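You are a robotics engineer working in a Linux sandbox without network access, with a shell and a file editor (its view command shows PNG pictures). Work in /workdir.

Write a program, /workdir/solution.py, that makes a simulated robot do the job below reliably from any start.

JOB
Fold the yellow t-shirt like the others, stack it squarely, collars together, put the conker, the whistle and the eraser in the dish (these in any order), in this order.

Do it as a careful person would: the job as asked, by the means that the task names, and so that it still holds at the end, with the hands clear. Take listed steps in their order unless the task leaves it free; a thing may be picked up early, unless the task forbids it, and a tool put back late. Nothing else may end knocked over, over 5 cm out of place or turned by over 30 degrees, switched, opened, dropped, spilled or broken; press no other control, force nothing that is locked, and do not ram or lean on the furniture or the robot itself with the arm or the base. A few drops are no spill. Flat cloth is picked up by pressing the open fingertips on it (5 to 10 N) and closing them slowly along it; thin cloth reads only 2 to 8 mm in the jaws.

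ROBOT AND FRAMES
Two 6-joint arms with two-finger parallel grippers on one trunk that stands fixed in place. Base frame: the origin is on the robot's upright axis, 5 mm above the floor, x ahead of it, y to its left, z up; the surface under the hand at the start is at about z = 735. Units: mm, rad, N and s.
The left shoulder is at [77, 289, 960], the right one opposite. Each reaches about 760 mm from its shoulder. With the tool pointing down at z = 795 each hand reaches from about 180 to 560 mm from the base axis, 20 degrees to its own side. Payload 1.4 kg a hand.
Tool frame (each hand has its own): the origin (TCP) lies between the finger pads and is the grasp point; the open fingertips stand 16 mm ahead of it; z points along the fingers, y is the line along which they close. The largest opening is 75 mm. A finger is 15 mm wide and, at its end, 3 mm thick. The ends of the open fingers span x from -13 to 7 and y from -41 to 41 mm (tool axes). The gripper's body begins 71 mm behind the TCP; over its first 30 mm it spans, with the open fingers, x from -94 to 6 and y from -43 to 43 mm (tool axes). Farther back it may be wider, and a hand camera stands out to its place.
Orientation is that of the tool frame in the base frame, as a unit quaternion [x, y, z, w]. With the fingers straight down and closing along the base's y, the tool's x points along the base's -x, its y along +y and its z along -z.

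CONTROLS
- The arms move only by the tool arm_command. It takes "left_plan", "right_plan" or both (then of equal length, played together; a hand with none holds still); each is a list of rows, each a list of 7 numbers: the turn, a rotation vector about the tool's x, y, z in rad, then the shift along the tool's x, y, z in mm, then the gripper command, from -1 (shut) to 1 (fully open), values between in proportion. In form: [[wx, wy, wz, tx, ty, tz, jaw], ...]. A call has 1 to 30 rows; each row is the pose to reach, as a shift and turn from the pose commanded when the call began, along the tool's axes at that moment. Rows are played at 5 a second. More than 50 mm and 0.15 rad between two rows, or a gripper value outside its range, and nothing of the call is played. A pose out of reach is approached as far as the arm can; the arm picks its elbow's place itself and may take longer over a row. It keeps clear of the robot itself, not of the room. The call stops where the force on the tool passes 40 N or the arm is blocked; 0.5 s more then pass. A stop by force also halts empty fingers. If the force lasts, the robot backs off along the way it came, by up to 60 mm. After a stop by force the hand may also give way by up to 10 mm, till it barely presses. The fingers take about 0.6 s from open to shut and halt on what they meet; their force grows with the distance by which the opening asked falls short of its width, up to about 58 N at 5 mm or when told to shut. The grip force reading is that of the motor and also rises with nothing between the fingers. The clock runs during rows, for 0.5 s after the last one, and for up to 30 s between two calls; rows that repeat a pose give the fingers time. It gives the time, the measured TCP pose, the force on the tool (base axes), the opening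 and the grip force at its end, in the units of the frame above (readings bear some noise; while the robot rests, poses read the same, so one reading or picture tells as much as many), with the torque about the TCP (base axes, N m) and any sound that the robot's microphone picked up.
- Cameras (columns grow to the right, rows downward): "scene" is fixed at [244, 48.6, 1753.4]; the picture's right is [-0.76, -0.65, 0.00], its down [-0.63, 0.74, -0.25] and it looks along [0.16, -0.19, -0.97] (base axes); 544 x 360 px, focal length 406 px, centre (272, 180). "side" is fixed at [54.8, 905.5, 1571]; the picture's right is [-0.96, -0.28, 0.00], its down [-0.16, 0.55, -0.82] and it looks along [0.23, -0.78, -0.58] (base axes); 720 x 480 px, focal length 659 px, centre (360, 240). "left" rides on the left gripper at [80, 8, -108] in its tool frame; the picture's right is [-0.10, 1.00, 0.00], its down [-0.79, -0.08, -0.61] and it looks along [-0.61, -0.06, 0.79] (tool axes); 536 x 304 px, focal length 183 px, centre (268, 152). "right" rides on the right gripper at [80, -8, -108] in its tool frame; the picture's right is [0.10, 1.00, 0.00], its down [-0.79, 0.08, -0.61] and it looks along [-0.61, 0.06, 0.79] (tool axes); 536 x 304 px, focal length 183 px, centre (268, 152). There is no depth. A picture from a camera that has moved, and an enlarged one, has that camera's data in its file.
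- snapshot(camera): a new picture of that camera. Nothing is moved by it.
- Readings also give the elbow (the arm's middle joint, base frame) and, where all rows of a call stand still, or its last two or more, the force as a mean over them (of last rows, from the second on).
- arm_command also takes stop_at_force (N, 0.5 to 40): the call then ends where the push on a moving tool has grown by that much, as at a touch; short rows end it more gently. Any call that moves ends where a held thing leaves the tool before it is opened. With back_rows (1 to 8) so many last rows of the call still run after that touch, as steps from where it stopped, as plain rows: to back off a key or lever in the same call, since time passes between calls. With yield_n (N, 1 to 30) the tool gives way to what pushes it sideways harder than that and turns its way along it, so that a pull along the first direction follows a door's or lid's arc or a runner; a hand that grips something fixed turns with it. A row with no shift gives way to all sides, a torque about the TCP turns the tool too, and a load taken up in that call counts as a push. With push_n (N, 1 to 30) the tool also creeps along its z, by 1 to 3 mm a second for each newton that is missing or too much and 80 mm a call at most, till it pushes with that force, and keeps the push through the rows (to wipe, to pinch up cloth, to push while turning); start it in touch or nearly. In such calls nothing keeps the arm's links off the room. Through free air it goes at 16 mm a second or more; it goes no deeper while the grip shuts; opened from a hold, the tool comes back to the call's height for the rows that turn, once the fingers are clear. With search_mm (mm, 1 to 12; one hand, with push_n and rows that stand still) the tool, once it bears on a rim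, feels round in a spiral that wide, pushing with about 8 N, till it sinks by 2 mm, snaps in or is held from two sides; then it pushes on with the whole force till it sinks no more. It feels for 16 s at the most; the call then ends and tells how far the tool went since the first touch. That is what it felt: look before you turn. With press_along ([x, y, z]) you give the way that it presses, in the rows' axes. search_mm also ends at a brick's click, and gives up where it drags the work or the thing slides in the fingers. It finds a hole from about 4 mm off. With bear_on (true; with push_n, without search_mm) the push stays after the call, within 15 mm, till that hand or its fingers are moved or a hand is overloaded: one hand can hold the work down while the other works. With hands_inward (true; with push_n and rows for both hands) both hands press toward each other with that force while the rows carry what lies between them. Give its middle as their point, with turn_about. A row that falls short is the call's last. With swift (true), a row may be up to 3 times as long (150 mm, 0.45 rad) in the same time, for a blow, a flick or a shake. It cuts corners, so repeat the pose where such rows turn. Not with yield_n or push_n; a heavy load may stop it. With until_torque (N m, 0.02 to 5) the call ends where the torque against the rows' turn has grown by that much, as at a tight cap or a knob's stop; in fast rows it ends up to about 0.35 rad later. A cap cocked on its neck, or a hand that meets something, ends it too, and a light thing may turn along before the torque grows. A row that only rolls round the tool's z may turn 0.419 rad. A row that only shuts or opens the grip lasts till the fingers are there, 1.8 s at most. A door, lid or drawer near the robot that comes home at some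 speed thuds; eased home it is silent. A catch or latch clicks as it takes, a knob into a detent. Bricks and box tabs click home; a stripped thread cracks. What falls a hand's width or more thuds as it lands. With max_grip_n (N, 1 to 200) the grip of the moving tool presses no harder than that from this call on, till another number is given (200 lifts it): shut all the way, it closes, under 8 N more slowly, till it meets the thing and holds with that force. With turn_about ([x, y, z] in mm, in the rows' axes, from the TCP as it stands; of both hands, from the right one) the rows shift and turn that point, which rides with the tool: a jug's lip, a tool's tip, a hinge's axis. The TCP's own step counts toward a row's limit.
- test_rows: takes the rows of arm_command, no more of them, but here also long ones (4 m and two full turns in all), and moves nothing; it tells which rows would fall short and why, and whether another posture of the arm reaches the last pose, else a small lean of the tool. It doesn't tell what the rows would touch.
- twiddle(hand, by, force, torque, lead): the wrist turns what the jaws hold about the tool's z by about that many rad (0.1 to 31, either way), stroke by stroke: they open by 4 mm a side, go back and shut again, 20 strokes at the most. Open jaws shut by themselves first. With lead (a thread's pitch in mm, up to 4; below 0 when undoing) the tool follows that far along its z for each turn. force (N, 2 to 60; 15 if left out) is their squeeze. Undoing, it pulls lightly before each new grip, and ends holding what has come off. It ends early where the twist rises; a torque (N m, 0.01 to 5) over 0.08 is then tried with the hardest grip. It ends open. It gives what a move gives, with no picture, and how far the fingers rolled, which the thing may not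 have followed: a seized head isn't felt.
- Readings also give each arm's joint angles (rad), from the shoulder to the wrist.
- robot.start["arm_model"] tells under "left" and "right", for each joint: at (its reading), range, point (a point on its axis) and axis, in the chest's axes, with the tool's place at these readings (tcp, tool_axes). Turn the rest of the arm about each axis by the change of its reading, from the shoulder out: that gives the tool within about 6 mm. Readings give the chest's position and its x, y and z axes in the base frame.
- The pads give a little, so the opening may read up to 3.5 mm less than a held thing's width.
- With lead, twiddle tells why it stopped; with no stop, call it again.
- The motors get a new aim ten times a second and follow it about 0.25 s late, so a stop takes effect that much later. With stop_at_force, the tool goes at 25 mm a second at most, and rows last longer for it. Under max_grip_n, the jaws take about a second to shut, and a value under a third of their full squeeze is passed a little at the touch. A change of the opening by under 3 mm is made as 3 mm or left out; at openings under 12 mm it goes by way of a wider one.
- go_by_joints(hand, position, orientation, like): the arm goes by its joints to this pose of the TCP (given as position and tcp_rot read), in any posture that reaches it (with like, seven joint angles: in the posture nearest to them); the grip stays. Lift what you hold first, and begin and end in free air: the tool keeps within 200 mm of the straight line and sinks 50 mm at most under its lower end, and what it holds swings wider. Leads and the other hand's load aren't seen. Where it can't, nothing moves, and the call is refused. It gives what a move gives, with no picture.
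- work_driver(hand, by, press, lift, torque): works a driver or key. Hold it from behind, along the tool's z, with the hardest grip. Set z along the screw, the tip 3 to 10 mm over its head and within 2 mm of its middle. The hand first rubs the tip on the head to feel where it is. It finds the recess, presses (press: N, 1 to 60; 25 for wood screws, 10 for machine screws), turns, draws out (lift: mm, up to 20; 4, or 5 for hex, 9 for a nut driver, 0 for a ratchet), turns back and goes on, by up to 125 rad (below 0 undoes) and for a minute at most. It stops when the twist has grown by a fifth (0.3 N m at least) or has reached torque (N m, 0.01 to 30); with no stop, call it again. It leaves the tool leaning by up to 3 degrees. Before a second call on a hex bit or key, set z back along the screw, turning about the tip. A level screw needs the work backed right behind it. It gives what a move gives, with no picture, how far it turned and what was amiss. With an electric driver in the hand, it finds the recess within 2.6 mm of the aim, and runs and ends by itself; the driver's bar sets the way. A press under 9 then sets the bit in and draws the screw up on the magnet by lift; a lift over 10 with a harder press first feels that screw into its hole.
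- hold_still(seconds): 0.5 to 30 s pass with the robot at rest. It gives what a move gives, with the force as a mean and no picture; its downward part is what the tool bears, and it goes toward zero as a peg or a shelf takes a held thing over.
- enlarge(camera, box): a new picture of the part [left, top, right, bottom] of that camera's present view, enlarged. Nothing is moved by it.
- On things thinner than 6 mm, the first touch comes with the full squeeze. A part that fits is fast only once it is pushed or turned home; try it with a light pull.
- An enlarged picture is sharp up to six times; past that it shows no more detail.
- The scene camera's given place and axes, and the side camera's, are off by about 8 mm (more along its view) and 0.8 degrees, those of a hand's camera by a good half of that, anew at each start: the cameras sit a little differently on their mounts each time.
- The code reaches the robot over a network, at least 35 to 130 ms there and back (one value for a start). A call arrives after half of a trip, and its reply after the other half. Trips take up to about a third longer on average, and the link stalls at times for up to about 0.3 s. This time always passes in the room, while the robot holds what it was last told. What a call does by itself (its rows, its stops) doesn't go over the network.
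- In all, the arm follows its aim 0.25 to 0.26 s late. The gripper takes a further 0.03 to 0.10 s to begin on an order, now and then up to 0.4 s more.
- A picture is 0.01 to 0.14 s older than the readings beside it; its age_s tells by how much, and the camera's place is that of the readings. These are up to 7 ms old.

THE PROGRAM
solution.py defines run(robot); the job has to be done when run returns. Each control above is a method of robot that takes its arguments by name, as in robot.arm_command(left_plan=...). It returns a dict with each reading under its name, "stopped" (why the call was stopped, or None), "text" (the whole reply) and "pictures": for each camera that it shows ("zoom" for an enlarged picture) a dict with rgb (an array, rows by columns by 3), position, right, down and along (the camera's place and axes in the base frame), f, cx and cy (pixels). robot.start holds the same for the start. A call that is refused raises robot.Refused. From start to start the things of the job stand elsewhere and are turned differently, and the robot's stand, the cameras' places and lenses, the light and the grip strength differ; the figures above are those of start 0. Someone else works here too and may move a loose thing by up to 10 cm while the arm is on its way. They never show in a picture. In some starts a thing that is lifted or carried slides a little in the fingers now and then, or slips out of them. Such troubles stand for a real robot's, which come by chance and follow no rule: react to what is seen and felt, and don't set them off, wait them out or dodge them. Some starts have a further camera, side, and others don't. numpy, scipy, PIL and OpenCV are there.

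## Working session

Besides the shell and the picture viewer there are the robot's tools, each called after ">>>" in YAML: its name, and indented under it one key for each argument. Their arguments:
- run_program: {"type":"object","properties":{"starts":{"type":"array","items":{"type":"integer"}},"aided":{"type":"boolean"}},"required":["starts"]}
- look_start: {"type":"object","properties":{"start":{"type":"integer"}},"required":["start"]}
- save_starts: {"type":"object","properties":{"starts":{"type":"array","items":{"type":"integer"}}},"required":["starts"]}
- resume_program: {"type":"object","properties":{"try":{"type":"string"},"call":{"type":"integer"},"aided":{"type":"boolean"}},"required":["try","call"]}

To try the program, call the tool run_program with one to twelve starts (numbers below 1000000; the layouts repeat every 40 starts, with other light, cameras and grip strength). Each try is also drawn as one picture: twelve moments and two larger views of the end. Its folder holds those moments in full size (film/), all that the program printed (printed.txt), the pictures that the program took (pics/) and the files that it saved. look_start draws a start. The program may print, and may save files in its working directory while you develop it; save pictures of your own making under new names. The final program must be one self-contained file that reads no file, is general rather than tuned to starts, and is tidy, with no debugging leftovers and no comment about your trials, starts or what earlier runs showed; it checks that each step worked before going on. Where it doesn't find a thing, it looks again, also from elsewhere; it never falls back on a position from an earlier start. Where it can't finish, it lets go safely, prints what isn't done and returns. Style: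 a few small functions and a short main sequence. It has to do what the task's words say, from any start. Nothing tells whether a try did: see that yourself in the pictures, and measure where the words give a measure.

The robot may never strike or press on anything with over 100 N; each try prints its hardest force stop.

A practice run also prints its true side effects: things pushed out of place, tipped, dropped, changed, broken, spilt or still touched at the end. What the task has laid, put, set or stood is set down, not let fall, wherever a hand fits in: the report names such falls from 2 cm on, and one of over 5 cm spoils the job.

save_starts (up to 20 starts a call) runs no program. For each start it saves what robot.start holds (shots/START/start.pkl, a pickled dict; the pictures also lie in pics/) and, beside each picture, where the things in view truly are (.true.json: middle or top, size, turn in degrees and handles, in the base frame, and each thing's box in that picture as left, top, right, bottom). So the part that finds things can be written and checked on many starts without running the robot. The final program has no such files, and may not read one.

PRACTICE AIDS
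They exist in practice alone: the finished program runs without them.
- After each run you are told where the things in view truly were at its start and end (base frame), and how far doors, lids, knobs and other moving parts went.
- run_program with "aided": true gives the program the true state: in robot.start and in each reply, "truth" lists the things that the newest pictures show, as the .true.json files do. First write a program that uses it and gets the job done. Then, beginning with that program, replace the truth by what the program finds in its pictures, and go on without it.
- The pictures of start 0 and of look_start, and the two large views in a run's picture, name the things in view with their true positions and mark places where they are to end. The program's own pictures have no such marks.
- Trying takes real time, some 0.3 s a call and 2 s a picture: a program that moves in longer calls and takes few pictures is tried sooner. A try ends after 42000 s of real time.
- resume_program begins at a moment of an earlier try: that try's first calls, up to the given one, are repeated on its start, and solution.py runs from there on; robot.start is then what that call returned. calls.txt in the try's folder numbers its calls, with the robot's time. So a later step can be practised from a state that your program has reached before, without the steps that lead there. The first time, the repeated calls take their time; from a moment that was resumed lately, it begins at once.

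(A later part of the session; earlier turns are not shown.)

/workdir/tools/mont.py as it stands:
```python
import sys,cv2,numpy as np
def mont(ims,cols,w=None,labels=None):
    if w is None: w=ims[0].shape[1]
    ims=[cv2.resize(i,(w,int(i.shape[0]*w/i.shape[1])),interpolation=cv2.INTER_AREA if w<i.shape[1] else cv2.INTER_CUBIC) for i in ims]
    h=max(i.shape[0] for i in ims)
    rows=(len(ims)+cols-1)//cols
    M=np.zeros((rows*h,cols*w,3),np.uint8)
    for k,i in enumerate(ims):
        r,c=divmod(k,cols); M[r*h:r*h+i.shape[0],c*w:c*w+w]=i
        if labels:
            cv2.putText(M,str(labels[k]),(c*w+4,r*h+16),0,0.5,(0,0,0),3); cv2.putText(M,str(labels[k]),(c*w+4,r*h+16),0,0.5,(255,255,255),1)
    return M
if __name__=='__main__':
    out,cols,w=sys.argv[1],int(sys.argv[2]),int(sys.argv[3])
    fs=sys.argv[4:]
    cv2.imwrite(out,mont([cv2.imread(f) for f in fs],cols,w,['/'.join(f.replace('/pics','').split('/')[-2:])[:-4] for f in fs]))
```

>>> run_program:
  starts: [0,1,3,4,5,6,7,8,9,12,14,19]
  aided: true

```text
start 0: the program ran to its end; ended at 307 s after 152 calls; force stops 0; side effects: none; picture: runs/010_start0/film.png
truly, at the start (base frame, mm): yellow t-shirt middle [524.0, 205.0, 737.0], its own corners (two of the hem, then the upper outer ends) [[325.0, 410.0, 737.0], [266.0, 82.0, 737.0], [592.0, -64.0, 738.0], [681.0, 433.0, 738.0]], the middle of its top edge [723.0, 169.0, 737.0], 100% lying open; conker middle [267.0, -93.0, 747.0], turned 78.0 degrees; finds dish top [281.0, -281.0, 739.0], turned -96.0 degrees; whistle middle [352.0, -82.0, 744.0], turned 168.0 degrees; eraser middle [427.0, -71.0, 743.0], turned -39.0 degrees; dish middle [281.0, -281.0, 749.0], turned -96.0 degrees; folded green t-shirt middle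 [486.0, -241.0, 787.0], turned -100.0 degrees; folded white t-shirt middle [488.0, -251.0, 766.0], turned -99.0 degrees; folded blue t-shirt middle [494.0, -248.0, 745.0], turned -102.0 degrees
truly, at the end (base frame, mm): yellow t-shirt middle [467.0, -219.0, 801.0], its own corners (two of the hem, then the upper outer ends) [[579.0, -166.0, 791.0], [491.0, -342.0, 778.0], [541.0, -270.0, 800.0], [513.0, -232.0, 804.0]], the middle of its top edge [590.0, -214.0, 800.0], 36% lying open; conker middle [271.0, -316.0, 751.0], turned 116.0 degrees; finds dish top [281.0, -281.0, 739.0], turned -96.0 degrees; whistle middle [282.0, -277.0, 748.0], turned 100.0 degrees; eraser middle [280.0, -249.0, 761.0], turned -97.0 degrees

start 1: the program ran to its end; ended at 324 s after 146 calls; force stops 0; side effects: none; picture: runs/010_start1/film.png
truly, at the start (base frame, mm): yellow t-shirt middle [618.0, 228.0, 736.0], its own corners (two of the hem, then the upper outer ends) [[405.0, 417.0, 735.0], [371.0, 86.0, 736.0], [707.0, -35.0, 737.0], [758.0, 468.0, 737.0]], the middle of its top edge [820.0, 207.0, 735.0], 100% lying open; conker middle [363.0, -63.0, 746.0], turned 159.0 degrees; finds dish top [397.0, -254.0, 738.0], turned -97.0 degrees; whistle middle [442.0, -121.0, 743.0], turned -68.0 degrees; eraser middle [435.0, -34.0, 742.0], turned -79.0 degrees; dish middle [397.0, -254.0, 748.0], turned -97.0 degrees; folded green t-shirt middle [633.0, -180.0, 786.0], turned -91.0 degrees; folded white t-shirt middle [639.0, -186.0, 764.0], turned -90.0 degrees; folded blue t-shirt middle [642.0, -182.0, 744.0], turned -93.0 degrees
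truly, at the end (base frame, mm): yellow t-shirt middle [610.0, -177.0, 802.0], its own corners (two of the hem, then the upper outer ends) [[698.0, -104.0, 802.0], [671.0, -306.0, 735.0], [658.0, -188.0, 806.0], [650.0, -135.0, 803.0]], the middle of its top edge [731.0, -167.0, 798.0], 36% lying open; conker middle [404.0, -283.0, 750.0], turned -120.0 degrees; finds dish top [397.0, -254.0, 738.0], turned -97.0 degrees; whistle middle [393.0, -244.0, 747.0], turned 91.0 degrees; eraser middle [431.0, -228.0, 758.0], turned 139.0 degrees

start 3: the program ran to its end; ended at 301 s after 148 calls; force stops 0; side effects: none; picture: runs/010_start3/film.png
truly, at the start (base frame, mm): yellow t-shirt middle [546.0, 248.0, 747.0], its own corners (two of the hem, then the upper outer ends) [[324.0, 427.0, 746.0], [305.0, 95.0, 747.0], [647.0, -10.0, 747.0], [675.0, 494.0, 747.0]], the middle of its top edge [749.0, 237.0, 746.0], 100% lying open; conker middle [379.0, -108.0, 756.0], turned 124.0 degrees; finds dish top [390.0, -218.0, 748.0], turned -94.0 degrees; whistle middle [331.0, -36.0, 753.0], turned -136.0 degrees; eraser middle [412.0, -39.0, 752.0], turned 18.0 degrees; dish middle [390.0, -218.0, 758.0], turned -94.0 degrees; folded green t-shirt middle [595.0, -153.0, 796.0], turned -86.0 degrees; folded white t-shirt middle [601.0, -156.0, 775.0], turned -85.0 degrees; folded blue t-shirt middle [606.0, -152.0, 754.0], turned -87.0 degrees
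truly, at the end (base frame, mm): yellow t-shirt middle [584.0, -141.0, 813.0], its own corners (two of the hem, then the upper outer ends) [[625.0, -6.0, 746.0], [676.0, -227.0, 823.0], [650.0, -172.0, 813.0], [654.0, -97.0, 811.0]], the middle of its top edge [705.0, -144.0, 810.0], 35% lying open; conker middle [376.0, -181.0, 760.0], turned 122.0 degrees; finds dish top [390.0, -218.0, 748.0], turned -94.0 degrees; whistle middle [394.0, -233.0, 757.0], turned -90.0 degrees; eraser middle [417.0, -195.0, 756.0], turned -64.0 degrees
truly, parts that move: lever nutcracker lever turns from 0 (shut) to 100 (open) degrees: -0 at the start, -0 to -0 on the way, -0 at the end

start 4: the program ran to its end; ended at 288 s after 144 calls; force stops 0; side effects: none; picture: runs/010_start4/film.png
truly, at the start (base frame, mm): yellow t-shirt middle [546.0, 333.0, 743.0], its own corners (two of the hem, then the upper outer ends) [[325.0, 514.0, 742.0], [304.0, 182.0, 743.0], [645.0, 74.0, 744.0], [677.0, 578.0, 744.0]], the middle of its top edge [748.0, 320.0, 742.0], 100% lying open; conker middle [417.0, 73.0, 753.0], turned -129.0 degrees; finds dish top [341.0, -154.0, 745.0], turned -88.0 degrees; whistle middle [371.0, -31.0, 750.0], turned -123.0 degrees; eraser middle [297.0, -43.0, 749.0], turned -108.0 degrees; dish middle [341.0, -154.0, 755.0], turned -88.0 degrees; folded green t-shirt middle [574.0, -101.0, 793.0], turned -92.0 degrees; folded white t-shirt middle [577.0, -109.0, 771.0], turned -91.0 degrees; folded blue t-shirt middle [583.0, -105.0, 751.0], turned -94.0 degrees
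truly, at the end (base frame, mm): yellow t-shirt middle [552.0, -105.0, 813.0], its own corners (two of the hem, then the upper outer ends) [[643.0, -42.0, 812.0], [618.0, -202.0, 801.0], [591.0, -124.0, 808.0], [607.0, -80.0, 808.0]], the middle of its top edge [681.0, -109.0, 805.0], 35% lying open; conker middle [371.0, -178.0, 757.0], turned 167.0 degrees; finds dish top [341.0, -154.0, 745.0], turned -88.0 degrees; whistle middle [330.0, -176.0, 754.0], turned -153.0 degrees; eraser middle [331.0, -134.0, 753.0], turned -179.0 degrees

start 5: the program ran to its end; ended at 166 s after 80 calls; force stops 0; side effects: child tee is still touched; picture: runs/010_start5/film.png
truly, at the start (base frame, mm): yellow t-shirt middle [576.0, 228.0, 745.0], its own corners (two of the hem, then the upper outer ends) [[353.0, 407.0, 744.0], [336.0, 74.0, 745.0], [677.0, -30.0, 746.0], [703.0, 474.0, 746.0]], the middle of its top edge [778.0, 218.0, 744.0], 100% lying open; conker middle [433.0, -119.0, 755.0], turned -101.0 degrees; finds dish top [390.0, -280.0, 747.0], turned -103.0 degrees; whistle middle [353.0, -150.0, 752.0], turned 149.0 degrees; eraser middle [390.0, -10.0, 751.0], turned 122.0 degrees; dish middle [390.0, -280.0, 757.0], turned -103.0 degrees
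truly, at the end (base frame, mm): yellow t-shirt middle [514.0, 189.0, 750.0], its own corners (two of the hem, then the upper outer ends) [[284.0, 293.0, 743.0], [311.0, 100.0, 744.0], [642.0, 208.0, 745.0], [604.0, 177.0, 744.0]], the middle of its top edge [703.0, 183.0, 744.0], 60% lying open; conker middle [433.0, -119.0, 755.0], turned -101.0 degrees; finds dish top [390.0, -280.0, 747.0], turned -103.0 degrees; whistle middle [353.0, -150.0, 752.0], turned 149.0 degrees; eraser middle [390.0, -10.0, 751.0], turned 122.0 degrees; folded green t-shirt middle [604.0, -220.0, 795.0], turned -87.0 degrees; folded blue t-shirt middle [614.0, -220.0, 753.0], turned -89.0 degrees; folded white t-shirt middle [611.0, -225.0, 773.0], turned -86.0 degrees; dish middle [390.0, -280.0, 757.0], turned -103.0 degrees

start 6: the program ran to its end; ended at 48 s after 30 calls; force stops 0; side effects: none; picture: runs/010_start6/film.png
truly, at the start (base frame, mm): yellow t-shirt middle [518.0, 432.0, 738.0], its own corners (two of the hem, then the upper outer ends) [[278.0, 587.0, 738.0], [295.0, 254.0, 739.0], [645.0, 186.0, 739.0], [620.0, 690.0, 739.0]], the middle of its top edge [720.0, 443.0, 738.0], 100% lying open; conker middle [421.0, 157.0, 748.0], turned -109.0 degrees; finds dish top [386.0, -63.0, 740.0], turned -81.0 degrees; whistle middle [494.0, 158.0, 745.0], turned 3.0 degrees; eraser middle [293.0, 208.0, 744.0], turned -80.0 degrees; dish middle [386.0, -63.0, 750.0], turned -81.0 degrees; folded green t-shirt middle [595.0, -19.0, 788.0], turned -85.0 degrees; folded white t-shirt middle [599.0, -26.0, 767.0], turned -84.0 degrees; folded blue t-shirt middle [604.0, -21.0, 746.0], turned -86.0 degrees
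truly, at the end (base frame, mm): yellow t-shirt middle [518.0, 432.0, 738.0], its own corners (two of the hem, then the upper outer ends) [[278.0, 587.0, 738.0], [295.0, 254.0, 739.0], [645.0, 186.0, 739.0], [620.0, 690.0, 739.0]], the middle of its top edge [720.0, 443.0, 738.0], 100% lying open; conker middle [421.0, 157.0, 748.0], turned -109.0 degrees; finds dish top [386.0, -63.0, 740.0], turned -81.0 degrees; whistle middle [494.0, 158.0, 745.0], turned 3.0 degrees; eraser middle [293.0, 208.0, 744.0], turned -80.0 degrees; dish middle [386.0, -63.0, 750.0], turned -81.0 degrees; folded green t-shirt middle [595.0, -19.0, 788.0], turned -85.0 degrees; folded white t-shirt middle [599.0, -26.0, 767.0], turned -84.0 degrees; folded blue t-shirt middle [604.0, -21.0, 746.0], turned -86.0 degrees

start 7: the program ran to its end; ended at 302 s after 142 calls; force stops 0; side effects: none; picture: runs/010_start7/film.png
truly, at the start (base frame, mm): yellow t-shirt middle [592.0, 191.0, 737.0], its own corners (two of the hem, then the upper outer ends) [[381.0, 383.0, 737.0], [342.0, 53.0, 737.0], [676.0, -73.0, 738.0], [735.0, 428.0, 738.0]], the middle of its top edge [793.0, 167.0, 737.0], 100% lying open; conker middle [335.0, -158.0, 747.0], turned 176.0 degrees; finds dish top [379.0, -309.0, 739.0], turned -93.0 degrees; whistle middle [349.0, -57.0, 744.0], turned -10.0 degrees; eraser middle [424.0, -48.0, 743.0], turned -29.0 degrees; dish middle [379.0, -309.0, 749.0], turned -93.0 degrees; folded green t-shirt middle [582.0, -209.0, 787.0], turned -91.0 degrees; folded white t-shirt middle [588.0, -214.0, 766.0], turned -90.0 degrees; folded blue t-shirt middle [592.0, -210.0, 745.0], turned -92.0 degrees
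truly, at the end (base frame, mm): yellow t-shirt middle [568.0, -206.0, 803.0], its own corners (two of the hem, then the upper outer ends) [[648.0, -106.0, 746.0], [605.0, -320.0, 737.0], [645.0, -233.0, 798.0], [608.0, -180.0, 803.0]], the middle of its top edge [690.0, -189.0, 799.0], 37% lying open; conker middle [384.0, -338.0, 751.0], turned 173.0 degrees; finds dish top [379.0, -309.0, 739.0], turned -93.0 degrees; whistle middle [391.0, -285.0, 748.0], turned -1.0 degrees; eraser middle [355.0, -300.0, 747.0], turned 119.0 degrees

start 8: the program ran to its end; ended at 341 s after 161 calls; force stops 0; side effects: none; picture: runs/010_start8/film.png
truly, at the start (base frame, mm): yellow t-shirt middle [506.0, 297.0, 751.0], its own corners (two of the hem, then the upper outer ends) [[271.0, 458.0, 750.0], [278.0, 126.0, 751.0], [626.0, 47.0, 751.0], [616.0, 551.0, 751.0]], the middle of its top edge [709.0, 301.0, 750.0], 100% lying open; conker middle [394.0, -104.0, 760.0], turned -7.0 degrees; finds dish top [362.0, -211.0, 752.0], turned -80.0 degrees; whistle middle [317.0, 35.0, 757.0], turned 61.0 degrees; eraser middle [389.0, 41.0, 756.0], turned 10.0 degrees; dish middle [362.0, -211.0, 762.0], turned -80.0 degrees
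truly, at the end (base frame, mm): yellow t-shirt middle [569.0, -99.0, 819.0], its own corners (two of the hem, then the upper outer ends) [[618.0, 9.0, 783.0], [665.0, -192.0, 796.0], [621.0, -124.0, 821.0], [626.0, -13.0, 819.0]], the middle of its top edge [695.0, -87.0, 809.0], 36% lying open; conker middle [351.0, -183.0, 764.0], turned 144.0 degrees; finds dish top [363.0, -211.0, 752.0], turned -80.0 degrees; whistle middle [386.0, -234.0, 761.0], turned -39.0 degrees; eraser middle [355.0, -233.0, 760.0], turned 99.0 degrees

start 9: the program ran to its end; ended at 290 s after 146 calls; force stops 0; side effects: none; picture: runs/010_start9/film.png
truly, at the start (base frame, mm): yellow t-shirt middle [470.0, 291.0, 736.0], its own corners (two of the hem, then the upper outer ends) [[252.0, 475.0, 735.0], [226.0, 143.0, 736.0], [564.0, 31.0, 736.0], [604.0, 534.0, 736.0]], the middle of its top edge [672.0, 275.0, 735.0], 100% lying open; conker middle [294.0, -64.0, 745.0], turned 30.0 degrees; finds dish top [290.0, -250.0, 737.0], turned 77.0 degrees; whistle middle [286.0, -1.0, 742.0], turned 174.0 degrees; eraser middle [355.0, 2.0, 741.0], turned -32.0 degrees; folded green t-shirt middle [509.0, -185.0, 785.0], turned -91.0 degrees; dish middle [290.0, -250.0, 747.0], turned 77.0 degrees; folded white t-shirt middle [514.0, -192.0, 764.0], turned -90.0 degrees; folded blue t-shirt middle [518.0, -188.0, 743.0], turned -92.0 degrees
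truly, at the end (base frame, mm): yellow t-shirt middle [487.0, -182.0, 807.0], its own corners (two of the hem, then the upper outer ends) [[568.0, -115.0, 799.0], [560.0, -275.0, 797.0], [532.0, -197.0, 814.0], [525.0, -167.0, 811.0]], the middle of its top edge [611.0, -177.0, 797.0], 35% lying open; conker middle [281.0, -280.0, 749.0], turned 23.0 degrees; finds dish top [290.0, -250.0, 737.0], turned 77.0 degrees; whistle middle [297.0, -225.0, 746.0], turned 77.0 degrees; eraser middle [303.0, -264.0, 756.0], turned 157.0 degrees

start 12: the program ran to its end; ended at 424 s after 256 calls; force stops 0; side effects: none; picture: runs/010_start12/film.png
truly, at the start (base frame, mm): yellow t-shirt middle [483.0, 201.0, 742.0], its own corners (two of the hem, then the upper outer ends) [[271.0, 393.0, 741.0], [234.0, 62.0, 742.0], [569.0, -62.0, 743.0], [625.0, 439.0, 743.0]], the middle of its top edge [684.0, 179.0, 741.0], 100% lying open; conker middle [401.0, -21.0, 752.0], turned 74.0 degrees; finds dish top [280.0, -260.0, 744.0], turned -102.0 degrees; whistle middle [245.0, -112.0, 749.0], turned -158.0 degrees; eraser middle [286.0, -17.0, 748.0], turned 10.0 degrees; folded green t-shirt middle [493.0, -196.0, 792.0], turned -83.0 degrees; folded white t-shirt middle [500.0, -197.0, 770.0], turned -82.0 degrees; dish middle [280.0, -260.0, 754.0], turned -102.0 degrees; folded blue t-shirt middle [505.0, -190.0, 750.0], turned -85.0 degrees; folding card middle [769.0, -175.0, 872.0], turned -90.0 degrees
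truly, at the end (base frame, mm): yellow t-shirt middle [470.0, -198.0, 811.0], its own corners (two of the hem, then the upper outer ends) [[535.0, -101.0, 812.0], [527.0, -309.0, 741.0], [547.0, -204.0, 803.0], [510.0, -167.0, 807.0]], the middle of its top edge [595.0, -174.0, 804.0], 37% lying open; conker middle [401.0, -21.0, 752.0], turned 74.0 degrees; finds dish top [280.0, -260.0, 744.0], turned -102.0 degrees; whistle middle [245.0, -112.0, 749.0], turned -158.0 degrees; eraser middle [286.0, -17.0, 748.0], turned 10.0 degrees; dish middle [280.0, -260.0, 754.0], turned -102.0 degrees; folded green t-shirt middle [493.0, -196.0, 792.0], turned -83.0 degrees; folded white t-shirt middle [500.0, -197.0, 770.0], turned -82.0 degrees; folded blue t-shirt middle [505.0, -190.0, 750.0], turned -85.0 degrees
truly, parts that move: lever nutcracker lever turns from 0 (shut) to 100 (open) degrees: -0 at the start, -0 to -0 on the way, -0 at the end

start 14: the program ran to its end; ended at 275 s after 138 calls; force stops 0; side effects: none; picture: runs/010_start14/film.png
truly, at the start (base frame, mm): yellow t-shirt middle [479.0, 170.0, 735.0], its own corners (two of the hem, then the upper outer ends) [[278.0, 372.0, 734.0], [223.0, 44.0, 735.0], [551.0, -97.0, 735.0], [633.0, 401.0, 735.0]], the middle of its top edge [679.0, 137.0, 734.0], 100% lying open; conker middle [304.0, -75.0, 744.0], turned -6.0 degrees; finds dish top [268.0, -314.0, 736.0], turned -96.0 degrees; whistle middle [381.0, -30.0, 741.0], turned -143.0 degrees; eraser middle [390.0, -100.0, 740.0], turned -112.0 degrees; folded green t-shirt middle [471.0, -276.0, 784.0], turned -90.0 degrees; folded white t-shirt middle [478.0, -278.0, 763.0], turned -89.0 degrees;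 dish middle [268.0, -314.0, 746.0], turned -96.0 degrees; folded blue t-shirt middle [483.0, -274.0, 742.0], turned -91.0 degrees; folding card middle [742.0, -218.0, 865.0], turned -97.0 degrees
truly, at the end (base frame, mm): yellow t-shirt middle [458.0, -281.0, 802.0], its own corners (two of the hem, then the upper outer ends) [[520.0, -227.0, 799.0], [502.0, -389.0, 734.0], [541.0, -305.0, 796.0], [519.0, -248.0, 796.0]], the middle of its top edge [591.0, -272.0, 791.0], 37% lying open; conker middle [268.0, -342.0, 748.0], turned 69.0 degrees; finds dish top [268.0, -314.0, 736.0], turned -96.0 degrees; whistle middle [298.0, -358.0, 755.0], turned 84.0 degrees; eraser middle [278.0, -294.0, 744.0], turned 84.0 degrees; dish middle [268.0, -314.0, 746.0], turned -96.0 degrees
truly, parts that move: lever nutcracker lever turns from 0 (shut) to 100 (open) degrees: -0 at the start, -0 to -0 on the way, -0 at the end

start 19: the program ran to its end; ended at 48 s after 30 calls; force stops 0; side effects: none; picture: runs/010_start19/film.png
truly, at the start (base frame, mm): yellow t-shirt middle [485.0, 421.0, 745.0], its own corners (two of the hem, then the upper outer ends) [[239.0, 567.0, 744.0], [269.0, 235.0, 745.0], [621.0, 180.0, 745.0], [577.0, 683.0, 745.0]], the middle of its top edge [687.0, 439.0, 744.0], 100% lying open; conker middle [344.0, -21.0, 755.0], turned -56.0 degrees; finds dish top [390.0, -130.0, 747.0], turned -81.0 degrees; whistle middle [446.0, 136.0, 752.0], turned -85.0 degrees; eraser middle [344.0, 141.0, 751.0], turned 152.0 degrees; dish middle [390.0, -130.0, 757.0], turned -81.0 degrees; folded green t-shirt middle [595.0, -10.0, 795.0], turned -79.0 degrees; folded white t-shirt middle [602.0, -12.0, 773.0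], turned -78.0 degrees; folded blue t-shirt middle [607.0, -7.0, 753.0], turned -81.0 degrees
truly, at the end (base frame, mm): yellow t-shirt middle [485.0, 421.0, 745.0], its own corners (two of the hem, then the upper outer ends) [[239.0, 567.0, 744.0], [269.0, 235.0, 745.0], [621.0, 180.0, 745.0], [577.0, 683.0, 745.0]], the middle of its top edge [687.0, 439.0, 744.0], 100% lying open; conker middle [344.0, -21.0, 755.0], turned -56.0 degrees; finds dish top [390.0, -130.0, 747.0], turned -81.0 degrees; whistle middle [446.0, 136.0, 752.0], turned -85.0 degrees; eraser middle [344.0, 141.0, 751.0], turned 152.0 degrees; folded green t-shirt middle [595.0, -10.0, 795.0], turned -79.0 degrees; folded white t-shirt middle [602.0, -12.0, 773.0], turned -78.0 degrees; folded blue t-shirt middle [607.0, -7.0, 753.0], turned -81.0 degrees; dish middle [390.0, -130.0, 757.0], turned -81.0 degrees
```

```bash
cd /workdir; for s in 0 1 3 4 5 6 7 8 9 12 14 19; do echo "== $s"; grep -v -E "^None|^CAL|^  File|^    |^Traceback|SHIRT end" runs/010_start$s/out.txt | uniq | sed -E 's/ +/ /g; s/\[[-0-9., ]*\]$//' | cut -c1-190; done; python3 tools/mont.py view/a.png 4 400 $(for s in 0 1 3 4 5 7 8 9 12 14; do echo runs/010_start$s/x_5strip_scene.png; done); python3 tools/mont.py view/b.png 3 520 $(for s in 0 1 3 4 7 8 9 12 14; do echo runs/010_start$s/x_9end_scene.png; done)
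```

```text
== 0
PLAN [260. 170.] 0 rL 635 rM 561 blocking 0 of 3
PINCH right 0 2.4 70 38 [-1.5 3.9 5.2] 
SHOULDER [-13.4 -9.8 0. ] pulled 14.48919485567069
PINCH left 0 3.3 -21 34 [1.1 0.3 1. ] 
HOLD 3.3 2.4
STRIP [197.2 2.6 8. ] -0.2 len 437 widths 
SHIRT strip corners [[3, 111, 2], [11, -103, 2], [356, 9, 5], [313, -50, 1]] neck [420. -10. 2.] top 29 open 0.6
PINCH right 0 4.0 60 34 [-10.6 7.2 3.8] 
PINCH left 0 5.1 -70 14 [-8.8 -2.1 -2. ] 
FAR 0.0
HOLD 4.8 3.7
FINAL [-123.3 -114.1] [119.4 129.4] 8
Trying again, as the fingers missed a small thing
== 1
PLAN [320. 170.] -4 rL 694 rM 592 blocking 0 of 3
PINCH right 0 4.9 75 38 [-5.7 2.1 2.7] 
PINCH right 1 4.5 75 38 [-3.6 2.3 3.4] 
PINCH right 2 3.8 75 38 [-4. 2.3 2.6] 
PINCH right 3 3.1 75 38 [-4.7 2.5 2.7] 
SHOULDER [-11.8 -25.1 0. ] pulled 99.8267474490201
PINCH left 0 3.1 -19 34 [-4.1 1. -3.4] 
HOLD 3.1 3.1
STRIP [194.9 7.6 8. ] -2.0 len 444 widths 
SHIRT strip corners [[-1, 109, -11], [17, -96, -2], [359, 3, 8], [310, -22, -3]] neck [424. -7. -2.] top 22 open 0.63
PINCH right 0 7.7 54 34 [-10.3 5.8 -1.2] 
PINCH left 0 4.9 -76 14 [-16.5 -1.7 -6.2] 
FAR -2.0
HOLD 4.5 4.2
FINAL [-127.4 -108.6] [116.9 130.8] 2
== 3
{'g2': 45}
PLAN [280. 210.] -8 rL 643 rM 573 blocking 0 of 3
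PINCH right 0 2.6 77 38 [-2.8 0.6 2.6] 
PINCH right 1 5.0 77 38 [-4.8 -0.4 2.6] 
PINCH right 2 4.0 77 38 [-4.6 -0.3 2.8] 
PINCH right 3 3.0 77 38 [-2.9 0.3 3. ] 
SHOULDER [-19.8 -21.2 0. ] pulled 28.55844474635694
PINCH left 0 3.0 -15 34 [-2.5 0.9 -1.1] 
HOLD 3.0 2.6
STRIP [199.7 -8.8 8. ] 8.8 len 440 widths 
SHIRT strip corners [[-3, 100, 2], [21, -107, 2], [358, 17, 5], [310, -20, 2]] neck [429. 3. 2.] top 29 open 0.62
PINCH right 0 2.6 61 34 [-8.4 4. -2.2] 
PINCH right 1 3.3 61 34 [-7.6 3.4 -1.7] 
PINCH left 0 6.9 -69 14 [-0.3 -0.1 -2.6] 
FAR 0.0
HOLD 3.6 3.0
FINAL [-114.8 -113.2] [121.7 166.4] -84
== 4
PLAN [250. 220.] 0 rL 610 rM 589 blocking 0 of 3
PINCH right 0 2.7 76 38 [-5.7 5.2 1.6] 
PINCH right 1 4.3 76 38 [-5.1 2.5 2.6] 
PINCH right 2 3.1 76 38 [-4.6 -0.2 2.8] 
PINCH right 3 2.2 76 38 [-2.7 4.3 3.4] 
SHOULDER [-19.3 -7.8 0. ] pulled 15.37299251220486
PINCH left 0 3.2 -7 34 [ 1.9 -0.6 2.1] 
HOLD 3.2 2.2
STRIP [205.6 5.1 8. ] 0.0 len 438 widths 
SHIRT strip corners [[4, 83, -8], [14, -74, -2], [361, 27, 2], [326, -13, -3]] neck [429. 1. -2.] top 24 open 0.62
PINCH right 0 5.3 60 34 [-13.2 4.5 -3.7] 
PINCH left 0 5.0 -70 14 [-9.6 -1.8 -2.4] 
FAR 0.0
HOLD 4.8 5.2
FINAL [-126.9 -113.1] [124.3 110.7] 1
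== 5
{'inset': 10}
PLAN [290. 180.] 0 rL 660 rM 590 blocking 0 of 3
PINCH right 0 2.6 77 38 [-2.3 2.5 2. ] 
PINCH right 1 5.0 77 38 [-4. 0.9 2.8] 
PINCH right 2 2.6 77 38 [-3.6 1.4 2.8] 
PINCH right 3 3.0 77 38 [-4.3 1.2 3.5] 
SHOULDER [-21.5 -19.4 0. ] pulled 73.37123086541624
PINCH left 0 3.3 -18 34 [-1.1 -0.6 1.7] 
HOLD 3.3 3.0
STRIP [198.6 14.5 8. ] -1.6 len 438 widths 
SHIRT strip corners [[-6, 116, -1], [8, -76, 1], [354, 32, 2], [315, -2, 1]] neck [419. 13. 1.] top 28 open 0.62
<run_path>.Trouble: a move ended early: stopped in row 12 (right hand): the held thing left the tool; the commanded pose is now the measured one
== 6
<run_path>.Trouble: a move ended early: row 4 (row 4: the arm would meet the other arm; short by 29.0 mm and 0.087 rad)
== 7
PLAN [300. 190.] -4 rL 668 rM 590 blocking 0 of 3
PINCH right 0 4.9 73 38 [-5.3 -0.4 0.1] 
PINCH right 1 4.4 73 38 [-5.5 -1.9 0.9] 
PINCH right 2 2.3 73 38 [-5.3 -0.6 1.8] 
SHOULDER [-18.5 -28. 0. ] pulled 86.89809547699565
PINCH left 0 3.4 -21 34 [ 0.6 -1.3 -0.6] 
HOLD 3.4 2.1
STRIP [197.4 9.1 8. ] -1.5 len 445 widths 
SHIRT strip corners [[-3, 115, -7], [8, -62, 0], [355, 28, 9], [319, -21, 0]] neck [425. 4. 1.] top 27 open 0.62
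PINCH right 0 3.6 55 34 [-9.9 2.8 -2.8] 
PINCH left 0 4.4 -75 14 [-17.6 -1.1 -5.1] 
FAR 0.0
HOLD 4.4 3.4
FINAL [-119. -119.5] [124.5 117.5] 2
== 8
{'g2': 45}
PLAN [250. 210.] 0 rL 613 rM 582 blocking 0 of 3
PINCH right 0 2.9 82 38 [-3.4 -0.1 2.8] 
PINCH right 1 3.0 82 38 [-4. 1.2 3. ] 
PINCH right 2 3.8 82 38 [-3.1 0.9 3.9] 
PINCH right 3 2.9 82 38 [-2.9 1.9 4.5] 
SHOULDER [-25.5 -13.6 0. ] pulled 0
PINCH left 0 3.2 -5 34 [-3.4 -0.4 -1.2] 
HOLD 3.2 2.7
STRIP [203.6 4.7 8. ] 0.3 len 441 widths 
SHIRT strip corners [[12, 105, 1], [20, -95, 1], [364, 16, 4], [321, -29, 0]] neck [432. -3. 1.] top 27 open 0.59
PINCH right 0 6.4 60 34 [-4.2 3.6 1. ] 
PINCH left 0 7.8 -70 14 [-11.4 -2.7 -3.9] 
FAR 0.0
HOLD 2.7 3.4
FINAL [-115. -121.7] [129.8 121.9] -2
Trying again, as the fingers missed a small thing
== 9
PLAN [250. 200.] 4 rL 613 rM 590 blocking 0 of 3
PINCH right 0 3.0 75 38 [-5.5 0.5 0.7] 
PINCH right 1 2.8 75 38 [-4.6 1.7 2. ] 
PINCH right 2 3.6 75 38 [-5. 0.2 2.3] 
PINCH right 3 2.6 75 38 [-5.2 -0.4 2.5] 
SHOULDER [-20.6 -8.9 0. ] pulled 0
PINCH left 0 3.6 -9 34 [-0.2 -0.7 2.1] 
HOLD 3.6 2.4
STRIP [204.5 -5.5 8. ] 4.9 len 437 widths 
SHIRT strip corners [[10, 94, 1], [31, -136, 1], [357, 12, 5], [313, -25, 0]] neck [428. 7. 1.] top 28 open 0.6
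PINCH right 0 6.0 69 34 [-10. 0.7 -4.6] 
PINCH left 0 5.0 -61 14 [-11.2 -3.9 -1.5] 
FAR 0.0
HOLD 4.8 5.8
FINAL [-122.2 -112.3] [115.9 120.9] 0
== 12
PLAN [240. 140.] 4 rL 622 rM 541 blocking 0 of 3
PINCH right 0 4.8 75 38 [-3. 3.1 3.2] 
PINCH right 1 2.7 75 38 [-4.2 2.1 4.2] 
PINCH right 2 3.1 75 38 [-3.8 2.7 4.6] 
PINCH right 3 2.7 75 38 [-2.8 3.7 4.7] 
SHOULDER [-18.3 -9.1 0. ] pulled 0
PINCH left 0 3.6 -18 34 [-3.3 1.1 -2.2] 
HOLD 3.4 2.7
STRIP [197.6 4.6 8. ] -0.6 len 442 widths 
SHIRT strip corners [[3, 97, 1], [19, -109, 2], [356, 6, 13], [314, -39, 1]] neck [427. -7. 1.] top 27 open 0.61
PINCH right 0 7.8 63 34 [-10.2 4.9 -0.6] 
PINCH left 0 5.0 -67 14 [-13.6 -3.2 -3.6] 
FAR 0.0
HOLD 4.8 4.8
FINAL [-127.5 -108.9] [120.7 128.8] -1
Trying again, as a small thing is no longer where it was
<run_path>.Trouble: not all of the small things were found and put in the dish
== 14
{'inset': 10}
PLAN [260. 160.] 0 rL 639 rM 555 blocking 0 of 3
PINCH right 0 2.7 71 38 [-2.5 1.7 2.7] 
PINCH right 1 2.0 71 38 [-3.5 0.1 3.7] 
SHOULDER [-16.8 -7.3 0. ] pulled 0
PINCH left 0 3.4 -22 34 [ 0.8 -0.4 2.1] 
HOLD 3.4 2.0
STRIP [199.9 8.4 8. ] -0.5 len 438 widths 
SHIRT strip corners [[1, 52, 2], [9, -60, 2], [351, 34, 14], [326, -8, 1]] neck [425. 2. 2.] top 28 open 0.58
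PINCH right 0 6.1 60 34 [-10.6 6.6 -0.9] 
PINCH left 0 4.4 -70 14 [-14.3 -4.1 -1.8] 
FAR 0.0
HOLD 3.7 3.4
FINAL [-122.1 -108.7] [128. 126.6] 2
== 19
<run_path>.Trouble: a move ended early: row 4 (row 4: the arm would meet the other arm; short by 16.0 mm and 0.052 rad)
```

View /workdir/view/a.png

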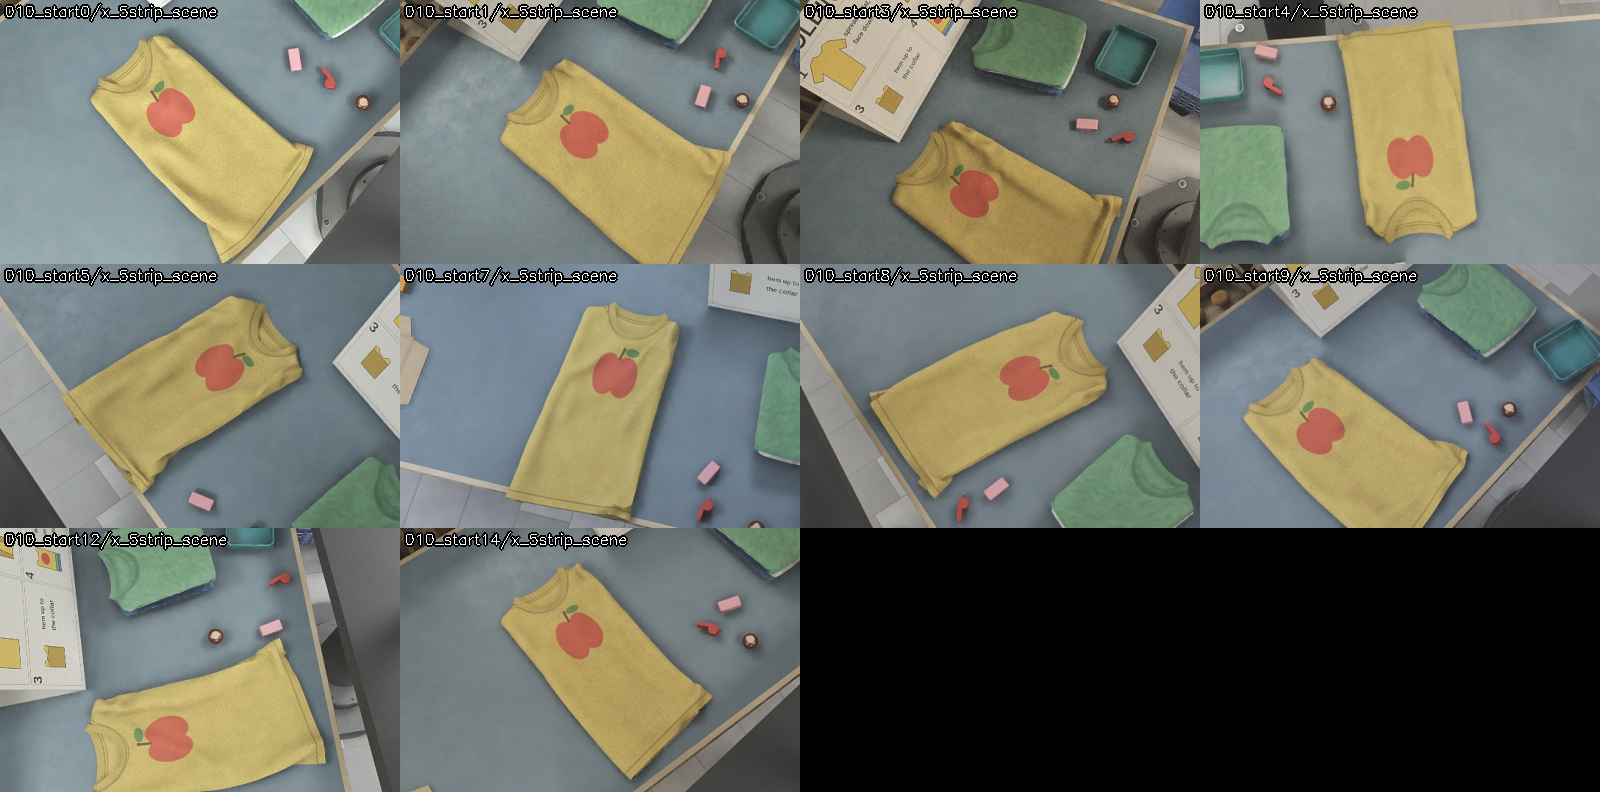

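View /workdir/view/b.png

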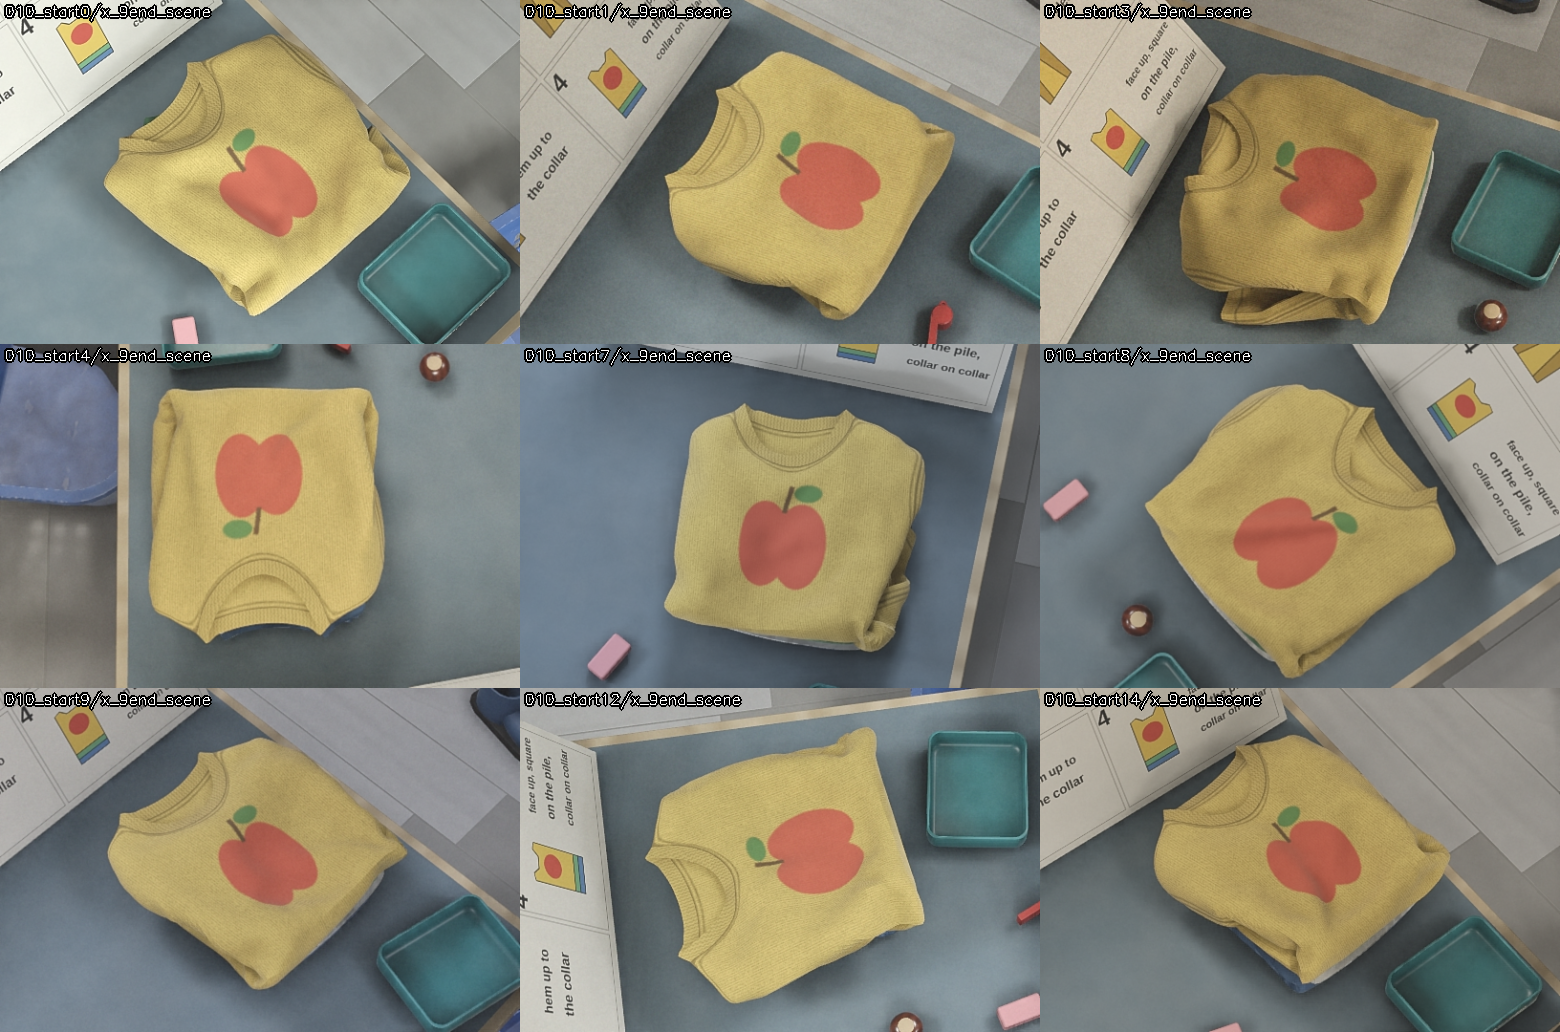

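```bash
cd /workdir && for s in 0 1 3 4 5 7 8 9 12 14; do echo -n "$s "; grep -o "widths.*" runs/010_start$s/out.txt | tr '\n' ' ';  grep "SHIRT end" runs/010_start$s/out.txt | cut -c18-; done; ls runs/010_start*/x_[6-9]*side.png | tr '\n' ' '; python3 tools/mont.py view/a.png 4 480 $(for s in 0 1 3 4 7 8 9 12 14; do ls runs/010_start$s/x_{6hang,7over,8laid,9end}_side.png 2>/dev/null; done | head -20)
```

```text
0 widths [192. 199. 201. 204. 207. 208. 209. 208. 240.]  [[68, 72, 70], [35, -125, 3], [61, -43, 63], [19, -11, 72]] neck [95. 22. 64.] top 97 open 0.37
1 widths [208. 210. 209. 212. 216. 218. 222. 229. 246.]  [[68, 72, 65], [43, -130, -2], [29, -12, 69], [20, 41, 66]] neck [101.  10.  61.] top 92 open 0.36
3 widths [203. 207. 211. 215. 210. 189. 169. 147. 136.]  [[47, 143, 2], [76, -82, 79], [55, -25, 69], [67, 49, 67]] neck [113.  -3.  66.] top 99 open 0.35
4 widths [203. 207. 208. 208. 210. 214. 218. 221. 227.]  [[72, 61, 68], [52, -100, 57], [22, -22, 64], [37, 22, 64]] neck [112.  -5.  61.] top 98 open 0.35
5 widths [212. 209. 211. 211. 218. 217. 215. 227. 240.] 7 widths [200. 205. 206. 210. 215. 219. 226. 231. 234.]  [[72, 108, 10], [32, -107, 1], [71, -19, 62], [33, 33, 67]] neck [115.  26.  63.] top 95 open 0.37
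8 widths [198. 201. 206. 209. 209. 210. 211. 211. 222.]  [[63, 88, 34], [68, -119, 47], [39, -43, 72], [67, 64, 70]] neck [119. -22.  60.] top 98 open 0.36
9 widths [189. 197. 200. 204. 208. 209. 210. 195. 187.]  [[63, 67, 65], [54, -93, 63], [27, -15, 80], [20, 15, 77]] neck [106.   4.  63.] top 99 open 0.34
12 widths [178. 186. 196. 206. 209. 212. 216. 220. 238.]  [[56, 83, 72], [17, -122, 1], [52, -21, 63], [21, 21, 67]] neck [104.   1.  64.] top 105 open 0.37
14 widths [199. 201. 199. 201. 202. 201. 202. 204. 211.]  [[50, 52, 67], [28, -109, 2], [69, -26, 64], [49, 31, 64]] neck [121.   5.  58.] top 103 open 0.36
runs/010_start0/x_6hang_side.png runs/010_start0/x_7over_side.png runs/010_start0/x_8laid_side.png runs/010_start0/x_9end_side.png runs/010_start1/x_6hang_side.png runs/010_start1/x_7over_side.png runs/010_start1/x_8laid_side.png runs/010_start1/x_9end_side.png runs/010_start12/x_6hang_side.png runs/010_start12/x_7over_side.png runs/010_start12/x_8laid_side.png runs/010_start12/x_9end_side.png runs/010_start14/x_6hang_side.png runs/010_start14/x_7over_side.png runs/010_start14/x_8laid_side.png runs/010_start14/x_9end_side.png runs/010_start3/x_6hang_side.png runs/010_start3/x_7over_side.png runs/010_start3/x_8laid_side.png runs/010_start3/x_9end_side.png runs/010_start4/x_6hang_side.png runs/010_start4/x_7over_side.png runs/010_start4/x_8laid_side.png runs/010_start4/x_9end_side.png runs/010_start7/x_6hang_side.png runs/010_start7/x_7over_side.png runs/010_start7/x_8laid_side.png runs/010_start7/x_9end_side.png runs/010_start8/x_6hang_side.png runs/010_start8/x_7over_side.png runs/010_start8/x_8laid_side.png runs/010_start8/x_9end_side.png runs/010_start9/x_6hang_side.png runs/010_start9/x_7over_side.png runs/010_start9/x_8laid_side.png runs/010_start9/x_9end_side.png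 
```

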